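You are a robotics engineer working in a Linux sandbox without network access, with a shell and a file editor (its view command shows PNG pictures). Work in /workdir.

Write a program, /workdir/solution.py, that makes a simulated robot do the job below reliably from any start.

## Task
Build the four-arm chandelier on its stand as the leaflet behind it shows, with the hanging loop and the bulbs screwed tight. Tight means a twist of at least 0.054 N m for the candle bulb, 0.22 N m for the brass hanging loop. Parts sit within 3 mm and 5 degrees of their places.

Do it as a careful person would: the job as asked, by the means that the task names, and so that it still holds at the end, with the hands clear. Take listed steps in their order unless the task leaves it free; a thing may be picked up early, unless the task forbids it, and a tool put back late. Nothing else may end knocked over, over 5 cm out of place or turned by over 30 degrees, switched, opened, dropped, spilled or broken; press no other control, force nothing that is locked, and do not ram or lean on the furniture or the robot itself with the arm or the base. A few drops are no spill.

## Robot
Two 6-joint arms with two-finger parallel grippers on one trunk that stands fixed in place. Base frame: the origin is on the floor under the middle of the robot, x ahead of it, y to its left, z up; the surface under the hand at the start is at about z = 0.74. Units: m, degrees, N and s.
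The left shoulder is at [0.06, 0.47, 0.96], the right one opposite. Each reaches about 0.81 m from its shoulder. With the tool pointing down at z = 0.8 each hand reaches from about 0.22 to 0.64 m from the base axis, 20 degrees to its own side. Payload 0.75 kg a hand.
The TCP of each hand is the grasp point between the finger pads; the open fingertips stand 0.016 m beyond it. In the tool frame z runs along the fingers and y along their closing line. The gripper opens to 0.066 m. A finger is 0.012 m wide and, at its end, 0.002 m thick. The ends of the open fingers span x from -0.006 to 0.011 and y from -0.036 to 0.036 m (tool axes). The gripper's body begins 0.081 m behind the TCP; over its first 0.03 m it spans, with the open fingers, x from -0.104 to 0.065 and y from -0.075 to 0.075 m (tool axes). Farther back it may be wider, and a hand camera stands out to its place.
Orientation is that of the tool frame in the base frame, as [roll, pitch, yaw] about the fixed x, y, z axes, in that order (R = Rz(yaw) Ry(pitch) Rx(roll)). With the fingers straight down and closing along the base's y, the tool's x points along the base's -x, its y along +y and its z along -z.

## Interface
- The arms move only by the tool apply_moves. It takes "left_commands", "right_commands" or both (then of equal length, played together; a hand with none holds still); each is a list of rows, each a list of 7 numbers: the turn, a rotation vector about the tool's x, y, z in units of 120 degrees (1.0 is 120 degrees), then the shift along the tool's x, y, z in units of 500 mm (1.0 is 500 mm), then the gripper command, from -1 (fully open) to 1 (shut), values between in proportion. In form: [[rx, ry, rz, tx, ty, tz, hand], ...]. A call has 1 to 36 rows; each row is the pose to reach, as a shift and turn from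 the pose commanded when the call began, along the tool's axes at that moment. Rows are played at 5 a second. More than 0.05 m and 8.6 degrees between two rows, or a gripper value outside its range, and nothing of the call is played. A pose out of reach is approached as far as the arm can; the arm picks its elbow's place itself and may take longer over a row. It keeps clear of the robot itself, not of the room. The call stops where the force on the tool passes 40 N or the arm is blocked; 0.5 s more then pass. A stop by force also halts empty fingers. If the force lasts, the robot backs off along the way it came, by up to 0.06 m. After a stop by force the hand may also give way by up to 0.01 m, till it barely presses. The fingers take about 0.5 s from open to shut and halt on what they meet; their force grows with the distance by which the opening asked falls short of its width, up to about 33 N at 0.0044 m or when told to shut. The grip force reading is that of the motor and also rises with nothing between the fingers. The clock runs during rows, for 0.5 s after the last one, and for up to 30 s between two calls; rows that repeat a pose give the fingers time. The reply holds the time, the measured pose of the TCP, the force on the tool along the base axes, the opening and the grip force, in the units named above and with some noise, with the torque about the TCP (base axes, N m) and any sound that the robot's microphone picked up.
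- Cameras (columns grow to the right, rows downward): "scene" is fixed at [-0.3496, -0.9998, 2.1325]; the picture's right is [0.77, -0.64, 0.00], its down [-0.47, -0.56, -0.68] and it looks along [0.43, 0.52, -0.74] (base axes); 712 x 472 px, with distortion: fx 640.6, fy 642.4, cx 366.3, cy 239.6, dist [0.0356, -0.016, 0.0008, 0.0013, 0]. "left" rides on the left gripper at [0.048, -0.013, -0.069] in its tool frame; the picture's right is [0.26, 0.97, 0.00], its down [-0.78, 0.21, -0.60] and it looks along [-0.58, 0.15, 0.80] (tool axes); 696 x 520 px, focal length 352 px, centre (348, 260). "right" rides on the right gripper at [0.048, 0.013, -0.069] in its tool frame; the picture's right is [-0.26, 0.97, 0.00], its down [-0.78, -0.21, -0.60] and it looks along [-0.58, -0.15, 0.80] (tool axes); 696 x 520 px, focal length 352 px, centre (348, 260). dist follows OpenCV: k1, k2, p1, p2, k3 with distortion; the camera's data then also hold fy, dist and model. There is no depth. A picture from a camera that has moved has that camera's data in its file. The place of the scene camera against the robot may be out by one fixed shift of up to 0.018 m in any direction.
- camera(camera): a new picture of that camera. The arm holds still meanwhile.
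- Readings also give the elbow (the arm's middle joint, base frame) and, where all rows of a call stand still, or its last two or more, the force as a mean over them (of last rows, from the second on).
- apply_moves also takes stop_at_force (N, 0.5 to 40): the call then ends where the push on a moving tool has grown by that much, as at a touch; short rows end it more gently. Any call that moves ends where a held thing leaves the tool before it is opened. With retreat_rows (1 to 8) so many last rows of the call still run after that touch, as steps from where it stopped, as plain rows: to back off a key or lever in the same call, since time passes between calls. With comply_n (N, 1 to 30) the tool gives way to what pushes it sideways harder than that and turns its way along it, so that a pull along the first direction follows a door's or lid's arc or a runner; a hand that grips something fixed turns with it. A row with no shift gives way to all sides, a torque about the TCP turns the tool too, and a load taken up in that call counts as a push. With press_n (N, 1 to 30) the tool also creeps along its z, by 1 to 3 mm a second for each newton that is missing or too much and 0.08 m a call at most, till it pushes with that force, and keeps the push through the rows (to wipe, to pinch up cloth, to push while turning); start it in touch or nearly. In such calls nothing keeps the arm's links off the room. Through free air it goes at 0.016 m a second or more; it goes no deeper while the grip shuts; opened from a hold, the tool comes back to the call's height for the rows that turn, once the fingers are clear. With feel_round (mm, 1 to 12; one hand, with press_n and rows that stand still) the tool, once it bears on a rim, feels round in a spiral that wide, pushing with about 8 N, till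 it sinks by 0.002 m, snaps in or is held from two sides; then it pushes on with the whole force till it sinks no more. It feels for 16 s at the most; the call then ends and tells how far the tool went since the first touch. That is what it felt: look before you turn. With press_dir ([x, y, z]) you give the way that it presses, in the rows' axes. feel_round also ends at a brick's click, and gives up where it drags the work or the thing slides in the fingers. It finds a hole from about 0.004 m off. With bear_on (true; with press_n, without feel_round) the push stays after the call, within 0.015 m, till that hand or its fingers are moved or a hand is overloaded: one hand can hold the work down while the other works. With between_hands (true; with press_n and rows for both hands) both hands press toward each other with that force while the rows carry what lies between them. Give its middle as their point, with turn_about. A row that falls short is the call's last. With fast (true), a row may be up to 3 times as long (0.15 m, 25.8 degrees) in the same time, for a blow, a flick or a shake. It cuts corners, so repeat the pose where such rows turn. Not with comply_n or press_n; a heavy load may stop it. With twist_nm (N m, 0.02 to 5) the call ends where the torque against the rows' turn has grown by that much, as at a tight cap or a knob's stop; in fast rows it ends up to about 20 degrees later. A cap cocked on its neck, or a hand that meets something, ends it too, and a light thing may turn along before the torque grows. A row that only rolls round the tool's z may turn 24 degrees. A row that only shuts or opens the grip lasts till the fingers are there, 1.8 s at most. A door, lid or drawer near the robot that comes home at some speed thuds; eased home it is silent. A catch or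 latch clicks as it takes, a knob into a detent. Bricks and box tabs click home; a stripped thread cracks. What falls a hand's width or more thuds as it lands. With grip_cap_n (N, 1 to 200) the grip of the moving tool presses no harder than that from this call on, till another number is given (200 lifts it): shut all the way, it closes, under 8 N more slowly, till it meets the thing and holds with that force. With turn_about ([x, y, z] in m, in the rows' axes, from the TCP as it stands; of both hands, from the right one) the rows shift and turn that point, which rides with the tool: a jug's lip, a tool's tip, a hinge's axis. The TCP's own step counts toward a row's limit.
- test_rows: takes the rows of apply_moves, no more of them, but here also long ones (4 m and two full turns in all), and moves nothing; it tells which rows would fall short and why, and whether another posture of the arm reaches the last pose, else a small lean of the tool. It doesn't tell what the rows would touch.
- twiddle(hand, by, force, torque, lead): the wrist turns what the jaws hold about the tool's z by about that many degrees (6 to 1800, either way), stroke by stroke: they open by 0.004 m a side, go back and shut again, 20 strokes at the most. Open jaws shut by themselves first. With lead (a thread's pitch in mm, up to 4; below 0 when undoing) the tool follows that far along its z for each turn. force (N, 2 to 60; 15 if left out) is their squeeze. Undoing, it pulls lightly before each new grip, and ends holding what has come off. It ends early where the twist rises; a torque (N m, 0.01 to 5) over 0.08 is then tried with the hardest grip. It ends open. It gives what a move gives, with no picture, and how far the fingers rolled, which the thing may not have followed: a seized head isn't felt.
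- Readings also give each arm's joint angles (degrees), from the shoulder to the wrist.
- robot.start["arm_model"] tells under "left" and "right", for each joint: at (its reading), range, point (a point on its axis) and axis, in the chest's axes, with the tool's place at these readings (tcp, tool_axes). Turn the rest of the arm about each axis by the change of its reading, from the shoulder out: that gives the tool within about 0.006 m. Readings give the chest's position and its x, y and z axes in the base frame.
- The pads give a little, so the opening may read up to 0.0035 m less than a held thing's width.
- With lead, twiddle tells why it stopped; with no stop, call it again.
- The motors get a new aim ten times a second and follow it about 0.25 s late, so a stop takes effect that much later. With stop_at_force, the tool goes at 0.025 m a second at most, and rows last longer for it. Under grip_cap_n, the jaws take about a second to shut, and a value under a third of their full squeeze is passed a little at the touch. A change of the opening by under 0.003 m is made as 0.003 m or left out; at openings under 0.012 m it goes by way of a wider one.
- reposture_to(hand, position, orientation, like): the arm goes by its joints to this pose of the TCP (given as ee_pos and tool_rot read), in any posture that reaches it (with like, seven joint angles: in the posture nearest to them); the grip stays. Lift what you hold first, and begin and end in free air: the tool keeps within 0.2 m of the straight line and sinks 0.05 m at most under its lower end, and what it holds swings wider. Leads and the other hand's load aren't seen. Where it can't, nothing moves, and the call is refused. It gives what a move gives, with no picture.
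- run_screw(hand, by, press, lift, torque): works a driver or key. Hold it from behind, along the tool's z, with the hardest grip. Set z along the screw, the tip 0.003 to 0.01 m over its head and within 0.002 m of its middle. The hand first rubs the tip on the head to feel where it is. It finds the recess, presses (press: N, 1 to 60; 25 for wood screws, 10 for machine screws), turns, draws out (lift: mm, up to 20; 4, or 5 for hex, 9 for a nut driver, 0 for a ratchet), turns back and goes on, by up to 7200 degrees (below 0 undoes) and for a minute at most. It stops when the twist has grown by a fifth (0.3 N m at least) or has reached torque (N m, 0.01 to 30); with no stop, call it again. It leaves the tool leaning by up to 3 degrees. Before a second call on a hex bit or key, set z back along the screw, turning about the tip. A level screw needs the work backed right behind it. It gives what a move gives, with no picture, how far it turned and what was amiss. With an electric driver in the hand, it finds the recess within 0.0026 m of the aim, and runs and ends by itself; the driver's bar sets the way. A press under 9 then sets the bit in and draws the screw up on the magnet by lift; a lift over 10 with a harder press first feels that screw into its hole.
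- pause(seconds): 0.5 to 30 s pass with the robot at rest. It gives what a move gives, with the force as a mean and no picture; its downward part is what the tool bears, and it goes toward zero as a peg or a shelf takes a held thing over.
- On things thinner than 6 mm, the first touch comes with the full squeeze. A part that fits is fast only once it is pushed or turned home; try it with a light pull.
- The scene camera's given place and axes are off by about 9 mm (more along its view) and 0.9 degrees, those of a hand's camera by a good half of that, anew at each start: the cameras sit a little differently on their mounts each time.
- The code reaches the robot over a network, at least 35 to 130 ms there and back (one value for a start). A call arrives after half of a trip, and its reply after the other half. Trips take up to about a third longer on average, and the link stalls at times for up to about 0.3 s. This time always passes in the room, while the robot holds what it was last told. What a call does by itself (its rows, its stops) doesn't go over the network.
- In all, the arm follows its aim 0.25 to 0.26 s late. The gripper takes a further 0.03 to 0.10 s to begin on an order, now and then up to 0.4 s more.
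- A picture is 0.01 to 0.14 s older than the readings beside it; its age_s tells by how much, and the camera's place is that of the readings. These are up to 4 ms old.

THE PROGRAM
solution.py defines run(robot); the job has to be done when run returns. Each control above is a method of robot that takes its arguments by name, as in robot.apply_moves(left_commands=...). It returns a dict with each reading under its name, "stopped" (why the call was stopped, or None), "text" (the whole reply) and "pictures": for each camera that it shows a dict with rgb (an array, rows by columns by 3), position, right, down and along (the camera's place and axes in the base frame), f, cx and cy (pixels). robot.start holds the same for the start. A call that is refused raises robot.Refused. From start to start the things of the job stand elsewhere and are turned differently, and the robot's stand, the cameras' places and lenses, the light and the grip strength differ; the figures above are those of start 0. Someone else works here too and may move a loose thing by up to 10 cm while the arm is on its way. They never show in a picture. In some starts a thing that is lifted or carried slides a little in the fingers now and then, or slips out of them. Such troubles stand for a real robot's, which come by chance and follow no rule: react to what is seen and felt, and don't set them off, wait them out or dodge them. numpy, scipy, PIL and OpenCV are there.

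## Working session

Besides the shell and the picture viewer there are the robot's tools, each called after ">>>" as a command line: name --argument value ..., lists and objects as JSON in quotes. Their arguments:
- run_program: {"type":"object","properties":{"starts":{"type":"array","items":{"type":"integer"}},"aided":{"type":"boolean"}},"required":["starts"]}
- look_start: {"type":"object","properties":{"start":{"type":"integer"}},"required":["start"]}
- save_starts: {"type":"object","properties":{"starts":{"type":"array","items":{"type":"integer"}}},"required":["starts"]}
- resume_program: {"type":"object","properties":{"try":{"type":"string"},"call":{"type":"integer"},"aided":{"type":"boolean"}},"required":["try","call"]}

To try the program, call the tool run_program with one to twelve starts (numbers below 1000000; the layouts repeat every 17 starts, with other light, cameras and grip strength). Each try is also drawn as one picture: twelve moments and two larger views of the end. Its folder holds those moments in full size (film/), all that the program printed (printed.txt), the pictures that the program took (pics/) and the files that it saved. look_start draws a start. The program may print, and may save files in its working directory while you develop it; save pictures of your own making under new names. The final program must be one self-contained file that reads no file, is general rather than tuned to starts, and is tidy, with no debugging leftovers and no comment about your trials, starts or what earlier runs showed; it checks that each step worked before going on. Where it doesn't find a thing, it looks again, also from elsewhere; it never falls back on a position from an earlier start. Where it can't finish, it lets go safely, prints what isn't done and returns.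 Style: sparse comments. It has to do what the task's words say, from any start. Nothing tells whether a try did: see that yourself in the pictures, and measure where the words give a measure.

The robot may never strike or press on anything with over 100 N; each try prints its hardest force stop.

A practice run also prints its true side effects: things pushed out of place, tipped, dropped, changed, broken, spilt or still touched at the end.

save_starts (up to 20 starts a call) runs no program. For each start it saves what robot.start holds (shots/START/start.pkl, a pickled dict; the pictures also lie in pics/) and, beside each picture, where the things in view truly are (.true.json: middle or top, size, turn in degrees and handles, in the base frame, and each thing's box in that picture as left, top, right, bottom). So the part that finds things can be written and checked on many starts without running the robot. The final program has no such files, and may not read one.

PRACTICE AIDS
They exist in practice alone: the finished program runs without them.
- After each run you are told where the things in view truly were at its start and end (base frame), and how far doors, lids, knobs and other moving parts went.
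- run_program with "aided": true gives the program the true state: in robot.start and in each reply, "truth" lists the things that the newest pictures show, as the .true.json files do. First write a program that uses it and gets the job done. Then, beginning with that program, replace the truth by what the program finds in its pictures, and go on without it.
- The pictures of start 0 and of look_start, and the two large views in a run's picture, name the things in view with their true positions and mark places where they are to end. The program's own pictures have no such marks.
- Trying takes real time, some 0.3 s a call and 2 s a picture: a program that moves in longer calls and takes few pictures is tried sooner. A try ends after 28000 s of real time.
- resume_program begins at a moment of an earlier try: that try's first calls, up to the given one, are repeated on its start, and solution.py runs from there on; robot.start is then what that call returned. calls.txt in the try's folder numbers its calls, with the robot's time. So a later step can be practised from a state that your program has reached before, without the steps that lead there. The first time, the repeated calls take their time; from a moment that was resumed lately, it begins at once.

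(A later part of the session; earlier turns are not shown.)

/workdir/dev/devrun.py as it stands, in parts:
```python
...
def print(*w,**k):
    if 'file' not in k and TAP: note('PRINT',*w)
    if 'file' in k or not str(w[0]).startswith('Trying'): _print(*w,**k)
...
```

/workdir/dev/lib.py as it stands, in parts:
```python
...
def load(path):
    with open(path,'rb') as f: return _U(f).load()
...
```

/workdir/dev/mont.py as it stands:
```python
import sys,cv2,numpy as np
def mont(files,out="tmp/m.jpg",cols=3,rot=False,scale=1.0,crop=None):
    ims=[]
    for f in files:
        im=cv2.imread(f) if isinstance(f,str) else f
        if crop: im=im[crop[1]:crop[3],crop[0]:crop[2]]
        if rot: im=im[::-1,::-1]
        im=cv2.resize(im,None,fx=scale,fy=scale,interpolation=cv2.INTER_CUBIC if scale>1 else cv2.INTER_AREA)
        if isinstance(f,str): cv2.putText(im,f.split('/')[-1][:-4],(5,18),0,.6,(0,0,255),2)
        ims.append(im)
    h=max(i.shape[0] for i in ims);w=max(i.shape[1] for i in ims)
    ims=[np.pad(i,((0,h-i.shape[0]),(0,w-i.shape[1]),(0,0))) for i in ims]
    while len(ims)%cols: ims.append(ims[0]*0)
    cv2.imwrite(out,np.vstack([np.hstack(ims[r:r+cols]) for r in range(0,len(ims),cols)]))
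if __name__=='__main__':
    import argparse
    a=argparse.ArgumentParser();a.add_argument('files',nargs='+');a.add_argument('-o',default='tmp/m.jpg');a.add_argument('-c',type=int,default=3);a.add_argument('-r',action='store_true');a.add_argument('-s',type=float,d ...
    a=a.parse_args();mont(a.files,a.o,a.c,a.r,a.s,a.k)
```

```bash
cd /workdir; for s in 103 104 105 106 107 109 110 114 116 117 118; do echo == $s; grep  "berth\|drag" runs/029_start$s/log.txt | head -8; done; sed -n 131,165p runs/029_start111/log.txt | cut -c1-220; cat dev/lib.py; cat tmp/tr.py
```

```text
== 103
[ 174 #81] berth [ 0.363 -0.164  0.752] from [ 0.497 -0.104  0.752] cost 1.6741
[ 233 #112] drag 0.0582 right 14.4548 turn -44.9072 yaw to be -89.7153
== 104
[  44 #28] berth [ 0.435 -0.227  0.752] from [ 0.592 -0.068  0.752] cost 4.7261
[  96 #44] drag 0.8599 right 45.0266 turn -3.8338 yaw to be -12.0314
== 105
[ 107 #55] berth [ 0.358 -0.143  0.752] from [ 0.494 -0.054  0.752] cost 1.9245
[ 159 #84] drag 0.1534 right 14.8338 turn -42.0491 yaw to be -87.3617
[ 192 #100] berth [ 0.358 -0.143  0.752] from [ 0.364 -0.141  0.752] cost 0.6671
[ 192 #100] drag 0.0000 right 0.2314 turn -33.1536 yaw to be 2.6421
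== 106
[ 126 #54] berth [ 0.361 -0.159  0.752] from [ 0.496 -0.054  0.752] cost 1.6683
[ 180 #83] drag 0.2428 right 29.5647 turn -44.2299 yaw to be -89.1271
== 107
[ 112 #53] berth [ 0.359 -0.153  0.752] from [ 0.487 -0.068  0.752] cost 2.4805
[ 188 #97] drag 0.0610 right 14.8081 turn -24.3604 yaw to be 1.6071
== 109
[ 141 #80] berth [ 0.355 -0.154  0.752] from [ 0.491 -0.06   0.752] cost 2.2024
[ 215 #124] drag 0.1640 right 14.7887 turn -42.5584 yaw to be -88.0360
== 110
[ 115 #61] berth [ 0.39  -0.184  0.752] from [ 0.53  -0.053  0.752] cost 2.4625
[ 167 #92] drag 0.2477 right 29.8612 turn 40.9272 yaw to be -4.0320
== 114
[  46 #28] berth [ 0.374 -0.174  0.752] from [ 0.485 -0.082  0.752] cost 1.8491
[ 105 #43] drag 0.0607 right 14.7759 turn -21.8049 yaw to be -1.6801
[ 113 #45] berth [ 0.374 -0.174  0.752] from [ 0.485 -0.082  0.752] cost 1.4493
[ 113 #45] drag 0.0613 right 14.8464 turn -21.8045 yaw to be -1.6798
== 116
[  45 #28] berth [ 0.357 -0.145  0.752] from [ 0.491 -0.049  0.752] cost 1.5628
[ 118 #57] drag 0.2466 right 29.7936 turn -42.8527 yaw to be -87.4297
== 117
[ 112 #53] berth [ 0.363 -0.156  0.752] from [ 0.502 -0.017  0.752] cost 2.3384
[ 175 #90] drag 0.2487 right 29.9208 turn 44.1163 yaw to be 1.0569
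== 118
[ 118 #58] berth [ 0.335 -0.137  0.752] from [ 0.325 -0.103  0.752] cost 1.3548
[ 118 #58] drag 0.0000 right 0.0000 turn 8.8529 yaw to be 5.5305
[ 130 #61] berth [ 0.335 -0.137  0.752] from [ 0.325 -0.103  0.752] cost 1.3548
[ 130 #61] drag 0.0000 right 0.0000 turn 8.8529 yaw to be 5.5305
[ 168 #87] drag 0.6137 right 44.9321 turn 33.4596 yaw to be -10.2998
[ 174 #89]    look 89 right tra0.31 bod0.92 arm0.70 bea0.77
[ 174 #89] grasp body support 0.9209 moved [-0.   0.2  0.   0.   0.  -0.1]
[ 177 #91]      settle [-0.882  0.871 -0.67 ] q [ 0.12 -0.    0.15  0.05 -0.17 -0.02]
[ 178 #92]      settle [ 1.369 -1.287 -0.342] q [-0.11  0.01  0.07 -0.07 -0.26 -0.29]
[ 179 #93]      settle [-0.918 -0.689 -0.658] q [-0.06 -0.07  0.18  0.15  0.23  0.09]
[ 180 #94]      settle [0.029 0.047 0.129] q [-0.07  0.02  0.02  0.46  0.04  0.18]
[ 182 #95] shut 0.0001 width 0.0096 for 0.0098
[ 193 #97] lag [-0.004 -0.004 -0.   ]
[ 212 #106]    look 102 right fin0.98 fin0.98 tra0.71 arm0.70 arm0.74 arm0.73 arm0.61 pla0.92 bal0.74 loo0.91 pan0.74 pan0.73 sle0.83
[ 212 #106]    look 104 right fin0.99 fin0.98 tra0.43 bul0.85
[ 212 #106]    look 106 right fin0.99 fin0.98 tra0.67 arm0.75 bea0.91 loo0.87 pan0.77 pan0.59 pan0.71 sle0.92 sle0.93 sle0.70 bul0.96 bul0.94 bul0.98
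[ 212 #106]    look 102 right fin0.99 fin0.99 tra0.85 bod0.83 arm0.73 arm0.75 arm0.73 arm0.61 pla0.94 bal0.82 loo0.89 pan0.76 pan0.73 sle0.84
[ 212 #106]    look 104 right fin0.99 fin0.98 tra0.54 bod0.90 bul0.87
[ 212 #106]    look 106 right fin0.99 fin0.99 tra0.75 bod0.91 arm0.78 bea0.91 loo0.87 pan0.78 pan0.58 pan0.71 sle0.92 sle0.94 sle0.71 bul0.96 bul0.95 bul0.98
[ 212 #106] found body [ 0.42  -0.207  0.752] lean 0.1000 yaw 32 score 0.8600
[ 212 #106] CHECKPOINT body
[ 212 #106] berth [ 0.418 -0.222  0.752] from [ 0.42  -0.207  0.752] cost 4.7697
[ 212 #106] drag 0.0000 right 0.1085 turn -42.4757 yaw to be -10.2994
[ 221 #108]    look 108 right tra0.77 bod0.90 bal0.88
[ 221 #108] grasp body support 0.8979 moved [-1.5  0.1  0.  -0.   0.  -0.1]
[ 224 #110]      settle [0.205 0.506 1.604] q [ 0.03  0.03 -0.39  0.01  0.5   0.09]
[ 226 #111]      settle [0.948 1.081 0.857] q [ 0.02 -0.04 -0.12  0.04 -0.19 -0.14]
[ 227 #112]      settle [ 0.318 -0.442  0.975] q [ 0.   -0.14  0.03 -0.18  0.01 -0.28]
[ 228 #113] shut 0.0011 width 0.0096 for 0.0098
[ 231 #114] lag [-0.002 -0.006 -0.   ]
[ 252 #123]    look 119 right fin0.99 fin1.00 tra0.61 pla0.87 bal0.92 pan0.69 pan0.67 pan0.69 pan0.70 sle0.94 sle0.74 bul0.95 bul0.97
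[ 252 #123]    look 121 right fin0.99 fin0.94 tra0.62 pan0.72 pan0.74 sle0.89 sle0.76 bul0.90 bul0.94
[ 252 #123]    look 123 right fin0.99 fin0.99 tra0.44 pla0.89 bal0.91 pan0.72 pan0.69
[ 252 #123]    look 119 right fin0.99 fin0.99 tra0.70 bod0.90 pla0.87 bal0.93 pan0.79 pan0.71 pan0.70 pan0.70 sle0.93 sle0.76 bul0.94 bul0.97
[ 252 #123]    look 121 right fin1.00 fin0.94 tra0.76 bod0.92 pan0.71 pan0.76 sle0.89 sle0.76 bul0.90 bul0.94
[ 252 #123]    look 123 right fin0.99 fin0.99 tra0.39 bod0.88 pla0.89 bal0.91 pan0.71 pan0.67
[ 252 #123] found body [ 0.421 -0.221  0.752] lean 0.1000 yaw 24 score 0.8700
[ 252 #123] CHECKPOINT body
[ 252 #123] berth [ 0.418 -0.222  0.752] from [ 0.421 -0.221  0.752] cost 4.7179
import pickle,sys,json,os,time,glob
for f in sorted(glob.glob('/workdir/dev/s[0-9][0-9]_*.py')): exec(compile(open(f).read(),f,'exec'))
sys.path.insert(0,'/workdir/dev')
from mont import mont
exec(open('/workdir/dev/devtools.py').read())

class _U(pickle.Unpickler):
    def persistent_load(s,p): return None if p=='robot' else SHAPES[p[1]]
    def find_class(s,m,n): return globals()[n] if n in globals() and not m.startswith(('numpy','scipy','builtins')) else Job if n=='DevJob' else super().find_class(m,n)
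def snap(run,n):
    with open(f'/workdir/runs/{run}/b_{n}.pkl','rb') as f: world,hand,q,width,png,f_,centre=_U(f).load()
    v=View.__new__(View);Picture.__init__(v,dict(rgb=cv2.imdecode(png,1),f=f_,cx=centre[0]+.5,cy=centre[1]+.5));v.hand,v.q,v.width=hand,q,width
    return world,hand,v
def cp(run,n):
    with open(f'/workdir/runs/{run}/cp_{n}.pkl','rb') as f: return _U(f).load()[1]
def tile(ims,c=2,path='/workdir/tmp/m.jpg'):
    ims=ims+[ims[0]*0]*(-len(ims)%c);cv2.imwrite(path,np.vstack([np.hstack(ims[k:k+c]) for k in range(0,len(ims),c)]))
def plot(x,y,c=None,title='',xl=None,yl=None,size=(420,300)):
    W,H=size;im=np.full((H,W,3),255,np.uint8);xl=xl or (np.min(x),np.max(x)+1e-9);yl=yl or (np.min(y),np.max(y)+1e-9)
    f=lambda a,b:(int(40+(a-xl[0])/(xl[1]-xl[0])*(W-50)),int(H-20-(b-yl[0])/(yl[1]-yl[0])*(H-40)))
    for t in np.linspace(0,1,5):
        a,b=xl[0]+t*(xl[1]-xl[0]),yl[0]+t*(yl[1]-yl[0])
        cv2.line(im,f(a,yl[0]),f(a,yl[1]),(220,)*3);cv2.line(im,f(xl[0],b),f(xl[1],b),(220,)*3)
        cv2.putText(im,f'{a:.3g}',(f(a,0)[0]-15,H-5),0,.35,0);cv2.putText(im,f'{b:.3g}',(0,f(0,b)[1]+4),0,.35,0)
    for k,(a,b) in enumerate(zip(x,y)): cv2.circle(im,f(a,b),2,(0,0,220) if c is None or c[k]>0 else (220,0,0) if c[k]<0 else (0,160,0),-1)
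    cv2.putText(im,title,(45,13),0,.45,0);return im
class _P(pickle.Pickler):
    def persistent_id(s,o): return ('shape',next(k for k,v in SHAPES.items() if v is o)) if isinstance(o,Shape) and o is not FINGERTIP else None
def dump(o,path):
    with open(path,'wb') as f: _P(f).dump(o)
def load(path):
    with open(path,'rb') as f: return _U(f).load()
def calls(run): return sorted(int(f.split('_')[-1][:-4]) for f in glob.glob(f'/workdir/runs/{run}/b_*.pkl'))
def truth_at(run,n):
    L=pickle.load(open(f'/workdir/runs/{run}/log.pkl','rb'));return next(r for k,_,_,r in L if k==n).get('truth',[])
import pickle,sys,re,numpy as np,os
# log lines with the true body pose
run,s,a,b=sys.argv[1],sys.argv[2],int(sys.argv[3]),int(sys.argv[4])
d=f'runs/{run}_start{s}'
L={n:r for n,_,_,r in pickle.load(open(d+'/log.pkl','rb'))} if os.path.exists(d+'/log.pkl') else {}
X=os.environ.get('X','look|settle|CHECK');K=os.environ.get('K','body');last=None
for l in open(d+'/log.txt'):
    m=re.match(r'\[\s*(\d+) #(\d+)\] (.*)',l)
    if not m or not a<=int(m.group(2))<=b or re.search(X,m.group(3)): continue
    n=int(m.group(2));t=re.sub(r'(\d\.\d{3})\d',r'\1',re.sub(r' +',' ',m.group(3)))[:int(os.environ.get('W',110))]
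    tr=' '.join(f"{np.round(np.array(x['centre'])*1000).astype(int).tolist()} y{x['yaw']:.0f} t{x['tilt']}" for x in L.get(n,{}).get('truth',[]) if re.search(K,x['name']))
    print(n,t,'   <<'+tr if tr!=last and tr else '');last=tr or last
```

```bash
cd /workdir; cat dev/s60_hand.py dev/s20_kin.py dev/s15_parts.py
```

```text
# ---------------------------------------------------------------- moving a hand

class Trouble(Exception):
    """A step did not go as it should."""


class Hopeless(Exception):
    """The job cannot be finished."""


def floats(values):
    return np.asarray(values, float).tolist()


def gripper_balls():
    """Balls (x, y, z, radius) round the shut gripper, and the side to which each goes as it opens."""
    balls = []
    for back, count in ((1, 4), (4.5, 4), (9, 4), (15, 3), (23, 3), (34, 3), (48, 3), (65, 3), (84, 3)):
        half, margin = min(1.3 + 0.41 * back, 24) / 2, 0.4 + 0.04 * back
        front = min(8.3 + 0.21 * back + 0.5 * max(back - 35, 0), 30)
        for x, side in product(np.linspace(half - min(1.5 + 0.33 * back, 26), front - half, count), (1, -1)):
            balls.append((x, side * (half + margin - 0.4), 16 - back, half + margin, side))
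    balls += [(x, y, -95, 16, 0) for x in (-21, 0, 21) for y in range(-63, 64, 21)]
    balls += [(55, y, -80, 30, 0) for y in (-15, 15)] + [(x, 0, -130, 34, 0) for x in (-80, -40)]
    balls += [(0, 0, z, 46, 0) for z in (-135, -168, -200)]
    balls = np.array(balls)
    return balls[:, :3] * MM, balls[:, 3] * MM, balls[:, 4]


BALLS, RADII, SIDES = gripper_balls()


def opened(width):
    return BALLS + np.multiply.outer(width, np.outer(SIDES, [0, 0.5, 0]))


def gripper_distance(X, width):
    bulk = (norm(X - centre) - radius for centre, radius in zip(BALLS[SIDES == 0], RADII[SIDES == 0]))
    return reduce(np.minimum, bulk, np.maximum(finger_distance(X, width), -0.1 - X[..., 2]))


class Hand(Limb):
    """Keeps track of the way in which each joint leans on its friction, and of how its aim has drifted."""
    GIVE = np.array([0.04, 0.08, 0.1, 0.03, 0.03, 0.05])

    def __init__(self, robot, belief, side):
        super().__init__(belief, side)
        self.robot, self.asked, self.cast, self.looks = robot, OPEN, np.zeros(2), 0
        self.load, self.load_width, self.tries, self.partner = None, 0.0, 0, None
        self.way, self.drift, self.shunned = np.zeros(6), np.zeros(6), []
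        self.take(robot.start)
        self.command, self.exact = forward(side, self.q + friction(self.q)[0]), False

    def take(self, reply):
        R = Rotation.from_euler("xyz", reply[self.side + "_tool_rot"], degrees=True).as_matrix()
        self.q = inverse(self.side, pose(reply[self.side + "_ee_pos"], R))
        self.width, self.text = reply[self.side + "_width"], reply["text"]
        self.twist = -np.dot(reply[self.side + "_wrist_torque"], R[:, 2])
        return reply

    def anchor(self):
        """Makes the commanded pose known again; for free air."""
        q = self.q + friction(self.q)[0]
        T = forward(self.side, q)
        angles = Rotation.from_matrix(T[:3, :3]).as_euler("xyz", degrees=True)
        try:
            self.take(self.robot.reposture_to(hand=self.side, position=floats(T[:3, 3]), orientation=floats(angles),
                                              like=floats(np.insert(q, 2, 0))))
        except self.robot.Refused:
            return
        self.command, self.exact, self.way = T, True, np.zeros(6)

    def play(self, poses, **options):
        """Commands a series of poses; False if the robot stopped before their end."""
        steps = []
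        for last, T in zip([self.command] + poses, poses):
            span = twist_between(last, T)
            rolls = np.allclose(last[:3, 2:], T[:3, 2:])
            count = int(max(norm(span[:3]) / 0.048, norm(span[3:]) / DEG / (23.5 if rolls else 8.3))) + 1
            steps += [nudged(last, span * (k + 1) / count) for k in range(count)]
        while steps:
            rows = [floats([*turn_vector(T[:3, :3]) / DEG / 120, *T[:3, 3] / 0.5, 1 - 2 * self.asked / OPEN])
                    for T in inv(self.command) @ steps[:36]]
            reply = self.take(self.robot.apply_moves(**{self.side + "_commands": rows}, **options))
            self.command, steps = steps[:36][-1], steps[36:]
            if reply["stopped"] or "as far as the arm can" in reply["text"]:
                offset = 0 if "now the measured one" in reply["text"] else friction(self.q)[0]
                self.command, self.exact = forward(self.side, self.q + offset), False
                return False
        return True

    def follow(self, path, learn=True, **options):
        """Runs through joint angles so that the joints, not their commands, arrive."""
        commands = []
        for previous, q in zip([self.q, *path], path):
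            self.way = np.clip(self.way + (q - previous) / self.GIVE, -1, 1)
            self.drift = self.drift * np.exp(-norm(q - previous) / 15)
            sag, drag = friction(q)
            commands.append(forward(self.side, q + sag + self.way * drag + self.drift))
        done = self.play(commands + commands[-1:], **options)
        if done and learn:
            self.drift += 0.7 * np.clip(path[-1] - self.q, -0.6, 0.6)
        return done

    def slide(self, T, step=0.008, **options):
        start = self.pose()
        span = twist_between(start, T)
        count = int(max(norm(span[:3]) / step, norm(span[3:]) / DEG / 4)) + 1
        return self.follow([self.joints_for(nudged(start, span * (k + 1) / count)) for k in range(count)], **options)

    def settle(self, T, tolerance, step=0.008, tip=np.zeros(3), way=UP):
        """Brings a point of the tool to where it is at T; the wrist, with its low friction, trims it across the way."""
        if self.joints_for(T)[2] < JOINTS[0, 2] - 1:
            raise Trouble("the place is out of reach")
        across, done = np.eye(3) - np.outer(way, way), self.slide(T, step)
        for attempt in range(7):
            if not done:
                self.shunned.append(self.joints_for(T))
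                raise Trouble("the hand was stopped")
            now = apply(self.pose(), tip)
            miss = apply(T, tip) - now
            level = abs(miss @ way) < (1.5 + 0.3 * attempt) * MM
            note("     settle", miss * 1000, "q", self.joints_for(T) - self.q + 0j)
            if attempt == 6 or level and norm(miss @ across) < tolerance:
                return norm(miss)
            if level and norm(miss @ across) < 3 * MM:
                slopes = np.array([apply(self.pose(self.q + d), tip) - now for d in np.eye(6)[3:5]]) @ across
                trim = np.linalg.solve(slopes @ slopes.T + (0.7 * MM) ** 2 * np.eye(2), slopes @ miss)
                done = self.follow([self.q + np.r_[0, 0, 0, trim, 0]])
            else:
                done = self.slide(T, step)

    def roll(self, angle, step=23.0, rest=0, **options):
        """Turns the last joint alone."""
        count, command = int(abs(angle) / step) + 1, self.command
        before = self.q[5]
        done = self.play([command @ pose(R=rz(angle * min((k + 1) / count, 1))) for k in range(count + rest)], **options)
        if not done and "now the measured one" not in self.text:
            self.command = command @ pose(R=rz(MIRROR[self.side] * (self.q[5] - before)))
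        return done

    def jaws(self, width, **options):
        self.asked = float(np.clip(width, 0, OPEN))
        self.play([self.command] * 2, **options)

    def look(self):
        data = self.robot.camera(camera=self.side)["pictures"][self.side]
        axes = Rotation.from_matrix(np.array([data["right"], data["down"], data["along"]]).T).as_matrix()
        camera, self.looks = pose(data["position"], axes), self.looks + 1
        self.mount = nudged(self.mount, twist_between(self.mount, inv(forward(self.side, self.q)) @ camera) / self.looks)
        return View(self, data, inverse(self.side, camera @ inv(self.mount)))

    def balls(self, q, width, load=None):
        """Centres and radii of balls round the gripper, the forearm and a load."""
        T, joint = self.pose(q), elbow(self.side, q)[..., None, :]
        X = apply(T, opened(width))
        forearm = joint + (X[..., -1:, :] - joint) * np.linspace(0.2, 0.8, 4)[:, None]
        studs = apply(T, apply(load.value, load.shape.studs) if load else np.zeros((0, 3)))
        return np.concatenate([X, forearm, studs], -2), np.r_[RADII, [0.046] * 4, [2 * MM] * studs.shape[-2]]

# ---------------------------------------------------------------- the arm's geometry

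SHOULDER = {"left": np.array([0.06, 0.47, 0.96]), "right": np.array([0.06, -0.47, 0.96])}
MIRROR = {"left": -1.0, "right": 1.0}
UPPER_ARM, FOREARM, HAND = np.array([0.0595, 0.0, 0.3]), 0.3, 0.1997
DOWN = np.diag([-1.0, 1.0, -1.0])
OPEN = 0.066
JOINTS = np.array([[-100, -60, 21, -150, 20, -162], [140, 66, 141, 150, 122, 162]])


def elbow(side, q):
    return SHOULDER[side] + rz(MIRROR[side] * q[..., 0]) @ ry(q[..., 1]) @ UPPER_ARM


def forward(side, q):
    m = MIRROR[side]
    fore = rz(m * q[..., 0]) @ ry(q[..., 1] + q[..., 2])
    R = fore @ rz(m * q[..., 3]) @ ry(q[..., 4]) @ rz(m * q[..., 5])
    return pose(elbow(side, q) + fore[..., 2] * FOREARM + R[..., 2] * HAND, R)


def inverse(side, T):
    """Joint angles for poses of the tool; out of reach, those of the stretched arm."""
    m, upper = MIRROR[side], norm(UPPER_ARM)
    wrist = T[..., :3, 3] - T[..., :3, 2] * HAND - SHOULDER[side]
    cosine = np.clip((norm(wrist) ** 2 - upper ** 2 - FOREARM ** 2) / (2 * upper * FOREARM), -1, 1)
    bend, crank, swing = np.arccos(cosine), np.arctan2(UPPER_ARM[0], UPPER_ARM[2]), heading(wrist)
    pitch = (np.arctan2(norm(wrist[..., :2]), wrist[..., 2]) - crank
             - np.arctan2(FOREARM * np.sin(bend), upper + FOREARM * cosine)) / DEG
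    bend = (bend + crank) / DEG
    M = (rz(swing) @ ry(pitch + bend)).swapaxes(-1, -2) @ T[..., :3, :3]
    return np.stack([m * swing, pitch, bend, m * heading(M[..., 2]), lean(M), m * heading(M[..., 2, :2] * [-1, 1])], -1)


def strain(q):
    """How awkward postures are; infinite beyond the joints' ranges."""
    slack = np.minimum(q - JOINTS[0], JOINTS[1] - q)
    cost = (np.clip(1 - slack / [20, 6, 20, 70, 18, 30], 0, 1) ** 2).sum(-1)
    return np.where(slack.min(-1) < 0, np.inf, cost)


def friction(q):
    """By how many degrees each joint's command has to lead it: against sagging, and toward where it goes."""
    upper = (ry(q[1]) @ UPPER_ARM)[0]
    reach = norm((apply(forward("right", q), -0.1 * UP) - SHOULDER["right"])[:2])
    return (np.array([0, -0.31 - 1.62 * (reach + upper), -0.08 - 0.96 * (reach - upper), 0, 0, 0]),
            np.array([0.14, 0.49 + 0.98 * (reach + upper), 0.15 + 0.89 * (reach - upper), 0.12, 0.2, 0.19]))


# ---------------------------------------------------------------- the parts, in mm, each standing on z = 0

def chain(*corners):
    return list(zip(corners, corners[1:]))


def post(radius, height, at):
    return Lathe(*chain((0, 0), (radius, 0), (radius, height), (0, height)), at=at)


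def bush(inner, outer, height, at=(0, 0, 0)):
    return Lathe(*chain((inner, 0), (outer, 0), (outer, height), (inner, height), (inner, 0)), at=at)


COLUMNS = (-112.5, -37.5, 37.5, 112.5)
SHAPES = {
    "tray": Shape(
        Box((-159, -390, -12), (159, 390, 0), step=3),
        *[Box((x - 10.5, 343, 0), (x + 10.5, 377, 17)) for x in COLUMNS],
        *[post(4.6, 7, (x, 185, 0)) for x in COLUMNS],
        *[post(9.4, 10.2, (x, -265, 0)) for x in COLUMNS],
        *[bush(7.6, 18, 14.5, (x, -335.3, 0)) for x in COLUMNS]),
    "body": Shape(
        Lathe(*chain((0, 0), (76, 0), (76, 14)), [(76, 14), (75, 16.7), (72.5, 17.7)],
              *chain((72.5, 17.7), (17.4, 17.7), (11, 35.5)), [(11, 35.5), (30, 45.5), (46.1, 62.7)],
              *chain((46.1, 62.7), (46.1, 87.3), (4.9, 87.3), (4.9, 191), (3, 193), (0, 193)), hidden=(0, 3, 4, 7, 8)),
        *[Box((20, -4.05, 87.3), (38.1, 4.05, 87.3), yaw, hollow=True) for yaw in (0, 90, 180, 270)]),
    "arm": Shape(
        Box((-9, -4.2, 0), (9, 4.2, 23.3)),
        Tube([(3.9, 22), (4.5, 30.1), (8, 40.1), (20.6, 48.4), (32.4, 42.8), (41, 29.9), (48.6, 14.8),
              (63.1, 4.2), (78.5, 6), (89.6, 18), (91.1, 37)], 3.8),
        Lathe(*chain((0, 36.5), (14.2, 36.5), (14.2, 38.4), (9.2, 38.4), (9.2, 80), (8.2, 83.4), (7.5, 83.4),
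                     (7.5, 65), (0, 65)), at=(91.1, 0, 0), hidden=(3, 4, 7))),
    "plate": Shape(Lathe(*chain((5.3, 0), (26.4, 0), (26.4, 7.5)), [(26.4, 7.5), (16, 10.3), (5.3, 12)],
                         [(5.3, 12), (5.3, 0)])),
    "baluster": Shape(Lathe([(5, 0), (9, 0)], [(9, 0), (17.4, 7), (22.8, 18), (21.2, 29), (15.3, 42), (10.4, 52)],
                            *chain((10.4, 52), (5, 52), (5, 0)))),
    "bead": Shape(Lathe([(5, 0), (8.2, 0)], [(8.2, 0), (14.1, 6), (16.85, 15), (14.1, 24), (8.2, 30)],
                        *chain((8.2, 30), (5, 30), (5, 0)), hidden=(0, 1))),
    "loop": Shape(
        Lathe(*chain((0, 0), (13.1, 0), (13.1, 13)), [(13.1, 13), (8.9, 16.7), (0, 18)], hidden=(1,)),
        Tube([(14.8 * np.sin(a), 32.3 - 14.8 * np.cos(a)) for a in np.linspace(0, 2 * np.pi, 13)], 3.6)),
    "pan": Shape(Lathe(*chain((10, 0), (14.1, 0), (27, 6.4), (27, 15), (25.4, 15), (25.4, 6.6), (10, 1.8), (10, 0)),
                       hidden=(0,))),
    "sleeve": Shape(bush(10.1, 13.55, 40)),
    "bulb": Shape(Lathe(*chain((0, 0), (6.6, 0), (6.6, 18.4), (7.9, 18.4)),
                        [(7.9, 18.4), (11.4, 29), (16.3, 41), (17.8, 54), (15.6, 68), (11, 81), (5.3, 91), (0, 96.8)],
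                        hidden=(1,))),
}
FINGERTIP = Shape(Wedge((-8.7, 12.9, 1.55, 10.1, -6), (-1.5, 8.3, -0.25, 1.25, 15.8)))
LEAFLET = Box((0, -210, 0), (100, 210, 295), step=50)
FURNITURE = [Box((-300, -617, 700), (185, 617, 850), step=500), Box((-300, -1100, 700), (275, -655, 1300), step=500)]
TABLE, TRAY = 0.740, 0.752
COUNTS = {"body": 1, "arm": 4, "plate": 1, "baluster": 1, "bead": 1, "loop": 1, "pan": 4, "sleeve": 4, "bulb": 4}
SYMMETRY = {"body": 90, "arm": 360, "loop": 180}
PAINT = {"body": "body", "arm": "arm", "plate": "brass", "baluster": "teal", "bead": "amber", "loop": "brass",
         "pan": "brass", "sleeve": "ivory", "bulb": "white"}
CORE = {"body": (0, 0, 70), "arm": (91.1, 0, 55), "plate": (12, 0, 8), "baluster": (0, 0, 22), "bead": (0, 0, 15),
        "loop": (0, 0, 9), "pan": (18, 0, 7), "sleeve": (0, 0, 20), "bulb": (0, 0, 55)}
RIVALS = {"pan": "plate", "plate": "pan"}
LYING = {"body": [], "arm": [rx(90), rx(-90)], "plate": [rx(180)], "baluster": [rx(90)], "bead": [rx(90)],
         "loop": [rx(100)], "pan": [rx(180)], "sleeve": [rx(90)], "bulb": [rx(80)]}
```

```bash
cd /workdir; for s in 103 104 105 106 107 109 110 111 114 116 117 118; do echo == $s; grep  "found body\|drag" runs/029_start$s/log.txt | cut -c1-110 | head -8; done; python - <<'E'
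import pickle
L=pickle.load(open('runs/029_start111/log.pkl','rb'))
for n,a,b,r in L:
    if 94<=n<=98 or 113<=n<=115 or 132<=n<=135:
        print(n,a,str(b)[:60],r.get('right_ft_force'),r.get('right_wrist_torque'),r.get('right_grip_force'),r.get('right_joint angles'),[ (x['centre'],x['yaw']) for x in r.get('truth',[]) if 'body' in x['name']])
E
```

```text
== 103
[  44 #28] found body [ 0.498 -0.104  0.752] lean 0.3000 yaw -45 score 0.5900
[ 233 #112] drag 0.0582 right 14.4548 turn -44.9072 yaw to be -89.7153
[ 271 #128] found body [ 0.376 -0.17   0.752] lean 0.3000 yaw -42 score 0.8200
== 104
[  44 #28] found body [ 0.592 -0.068  0.752] lean 0.2000 yaw -8 score 0.6700
[  96 #44] drag 0.8599 right 45.0266 turn -3.8338 yaw to be -12.0314
[ 128 #60] found body [ 0.435 -0.225  0.752] lean 0.1000 yaw -12 score 0.7800
== 105
[  45 #28] found body [ 0.494 -0.054  0.752] lean 0.3000 yaw -45 score 0.6800
[ 159 #84] drag 0.1534 right 14.8338 turn -42.0491 yaw to be -87.3617
[ 192 #100] found body [ 0.364 -0.141  0.752] lean 0.2000 yaw 36 score 0.9000
[ 192 #100] drag 0.0000 right 0.2314 turn -33.1536 yaw to be 2.6421
[ 227 #115] found body [ 0.358 -0.14   0.752] lean 0.2000 yaw 40 score 0.8600
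== 106
[  46 #28] found body [ 0.497 -0.054  0.752] lean 0.3000 yaw -45 score 0.6600
[ 180 #83] drag 0.2428 right 29.5647 turn -44.2299 yaw to be -89.1271
[ 220 #100] found body [ 0.368 -0.162  0.752] lean 0.3000 yaw 19 score 0.8600
== 107
[  46 #28] found body [ 0.487 -0.068  0.752] lean 0.4000 yaw 26 score 0.5800
[ 188 #97] drag 0.0610 right 14.8081 turn -24.3604 yaw to be 1.6071
[ 225 #115] found body [ 0.367 -0.156  0.752] lean 0.3000 yaw -14 score 0.9200
== 109
[  45 #28] found body [ 0.491 -0.06   0.752] lean 0.3000 yaw -45 score 0.7300
[ 215 #124] drag 0.1640 right 14.7887 turn -42.5584 yaw to be -88.0360
[ 250 #140] found body [ 0.362 -0.156  0.752] lean 0.2000 yaw 5 score 0.8500
== 110
[  46 #28] found body [ 0.53  -0.053  0.752] lean 0.1000 yaw -45 score 0.7100
[ 167 #92] drag 0.2477 right 29.8612 turn 40.9272 yaw to be -4.0320
[ 203 #108] found body [ 0.389 -0.175  0.752] lean 0.2000 yaw -24 score 0.8200
== 111
[  46 #28] found body [ 0.585 -0.048  0.752] lean 0.2000 yaw -44 score 0.7500
[ 168 #87] drag 0.6137 right 44.9321 turn 33.4596 yaw to be -10.2998
[ 212 #106] found body [ 0.42  -0.207  0.752] lean 0.1000 yaw 32 score 0.8600
[ 212 #106] drag 0.0000 right 0.1085 turn -42.4757 yaw to be -10.2994
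[ 252 #123] found body [ 0.421 -0.221  0.752] lean 0.1000 yaw 24 score 0.8700
[ 252 #123] drag 0.0000 right 0.0555 turn -33.8775 yaw to be -10.2965
[ 292 #143] found body [ 0.421 -0.221  0.752] lean 0.1000 yaw 23 score 0.8800
[ 292 #143] drag 0.0000 right 0.0616 turn -34.0923 yaw to be -10.6504
== 114
[  46 #28] found body [ 0.485 -0.082  0.752] lean 0.3000 yaw 20 score 0.5200
[ 105 #43] drag 0.0607 right 14.7759 turn -21.8049 yaw to be -1.6801
[ 113 #45] drag 0.0613 right 14.8464 turn -21.8045 yaw to be -1.6798
[ 148 #65] found body [ 0.378 -0.173  0.752] lean 0.3000 yaw -16 score 0.8400
== 116
[  45 #28] found body [ 0.491 -0.049  0.752] lean 0.3000 yaw -45 score 0.7300
[ 118 #57] drag 0.2466 right 29.7936 turn -42.8527 yaw to be -87.4297
[ 157 #73] found body [ 0.362 -0.149  0.752] lean 0.2000 yaw 21 score 0.8900
== 117
[  47 #28] found body [ 0.502 -0.017  0.752] lean 0.2000 yaw -43 score 0.6300
[ 175 #90] drag 0.2487 right 29.9208 turn 44.1163 yaw to be 1.0569
[ 213 #106] found body [ 0.362 -0.151  0.752] lean 0.3000 yaw -18 score 0.8700
== 118
[  46 #28] found body [ 0.325 -0.103  0.752] lean 0.0000 yaw -3 score 0.4900
[ 118 #58] drag 0.0000 right 0.0000 turn 8.8529 yaw to be 5.5305
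[ 130 #61] drag 0.0000 right 0.0000 turn 8.8529 yaw to be 5.5305
[ 159 #77] found body [ 0.335 -0.135  0.752] lean 0.3000 yaw -3 score 0.6800
[ 261 #130] found body [ 0.334 -0.134  0.752] lean 0.2000 yaw -3 score 0.8300
94 apply_moves {'right_commands': [[0.003626881771046768, -0.00390041926221 [-10.1, -5.5, 1.1] [0.15, -0.23, -0.21] 0.1 [30.6, 49.2, 0.0, 59.9, 39.7, 37.0, 128.5] [([0.594, -0.048, 0.848], -89.0)]
95 apply_moves {'right_commands': [[-1.8619728342969458e-17, -1.32523111727 [-11.0, -6.1, 2.2] [0.04, -0.3, -0.13] 24.9 [30.6, 49.3, 0.0, 59.9, 39.5, 37.2, 128.7] [([0.594, -0.048, 0.848], -89.0)]
96 apply_moves {'right_commands': [[-0.0035722081843694645, 0.0147798915836 [21.1, 14.1, -9.1] [-0.16, -0.23, -0.39] 24.6 [19.0, 28.0, 0.0, 99.9, 63.5, 49.3, 75.3] [([0.472, -0.165, 0.849], -113.0)]
97 apply_moves {'right_commands': [[0.003901959881113183, -0.00061434675126 [19.8, 13.6, -7.4] [-0.24, -0.28, -0.31] 24.4 [13.7, 23.0, 0.0, 108.7, 62.0, 56.6, 63.1] [([0.428, -0.206, 0.849], -105.0)]
98 apply_moves {'right_commands': [[-4.7039481831978015e-21, -6.59655403157 [20.3, 14.3, -7.5] [-0.22, -0.3, -0.3] 24.9 [13.6, 22.3, 0.0, 109.5, 62.1, 56.6, 62.6] [([0.425, -0.207, 0.85], -104.0)]
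113 apply_moves {'right_commands': [[-8.92058570074334e-19, -2.3461650321717 [-9.3, -7.1, 4.3] [-0.07, -0.21, 0.0] 25.1 [34.1, 25.7, 0.0, 90.2, 3.9, 66.2, -129.9] [([0.427, -0.205, 0.848], -104.0)]
114 apply_moves {'right_commands': [[0.005488143258891634, 0.002034234525927 [12.2, 10.1, -8.3] [0.23, -0.46, 0.15] 25.1 [33.1, 24.2, 0.0, 92.4, 4.3, 63.9, -89.1] [([0.428, -0.216, 0.85], -112.0)]
115 apply_moves {'right_commands': [[1.2075457464081612e-18, 0.0, 2.50249993 [21.2, 17.9, -6.9] [-0.09, 0.05, 0.14] 25.1 [32.9, 23.8, 0.0, 93.2, 4.3, 63.9, -89.1] [([0.426, -0.219, 0.849], -112.0)]
132 apply_moves {'right_commands': [[0.0033650366930395013, 0.01421931877117 [-6.5, -5.7, 2.0] [-0.27, 0.24, 0.07] 0.1 [32.3, 25.5, 0.0, 90.5, 3.6, 66.1, 11.9] [([0.428, -0.219, 0.848], -112.0)]
133 apply_moves {'right_commands': [[-3.321677550778127e-18, 1.6465058460774 [-2.7, -3.5, 5.5] [-0.12, 0.17, 0.03] 24.8 [32.4, 25.6, 0.0, 90.5, 3.4, 66.0, 12.1] [([0.428, -0.219, 0.848], -112.0)]
134 apply_moves {'right_commands': [[-1.775962227734246e-05, -0.002535353424 [17.2, 10.9, -4.8] [-0.27, 0.22, 0.18] 24.6 [32.3, 25.1, 0.0, 91.2, 3.4, 65.3, 45.4] [([0.428, -0.219, 0.848], -112.0)]
135 apply_moves {'right_commands': [[-1.2937004211568558e-18, 9.460088548199 [20.2, 14.4, -6.2] [-0.32, 0.24, 0.16] 24.5 [32.2, 24.8, 0.0, 91.8, 3.4, 64.7, 45.6] [([0.428, -0.219, 0.849], -112.0)]
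```

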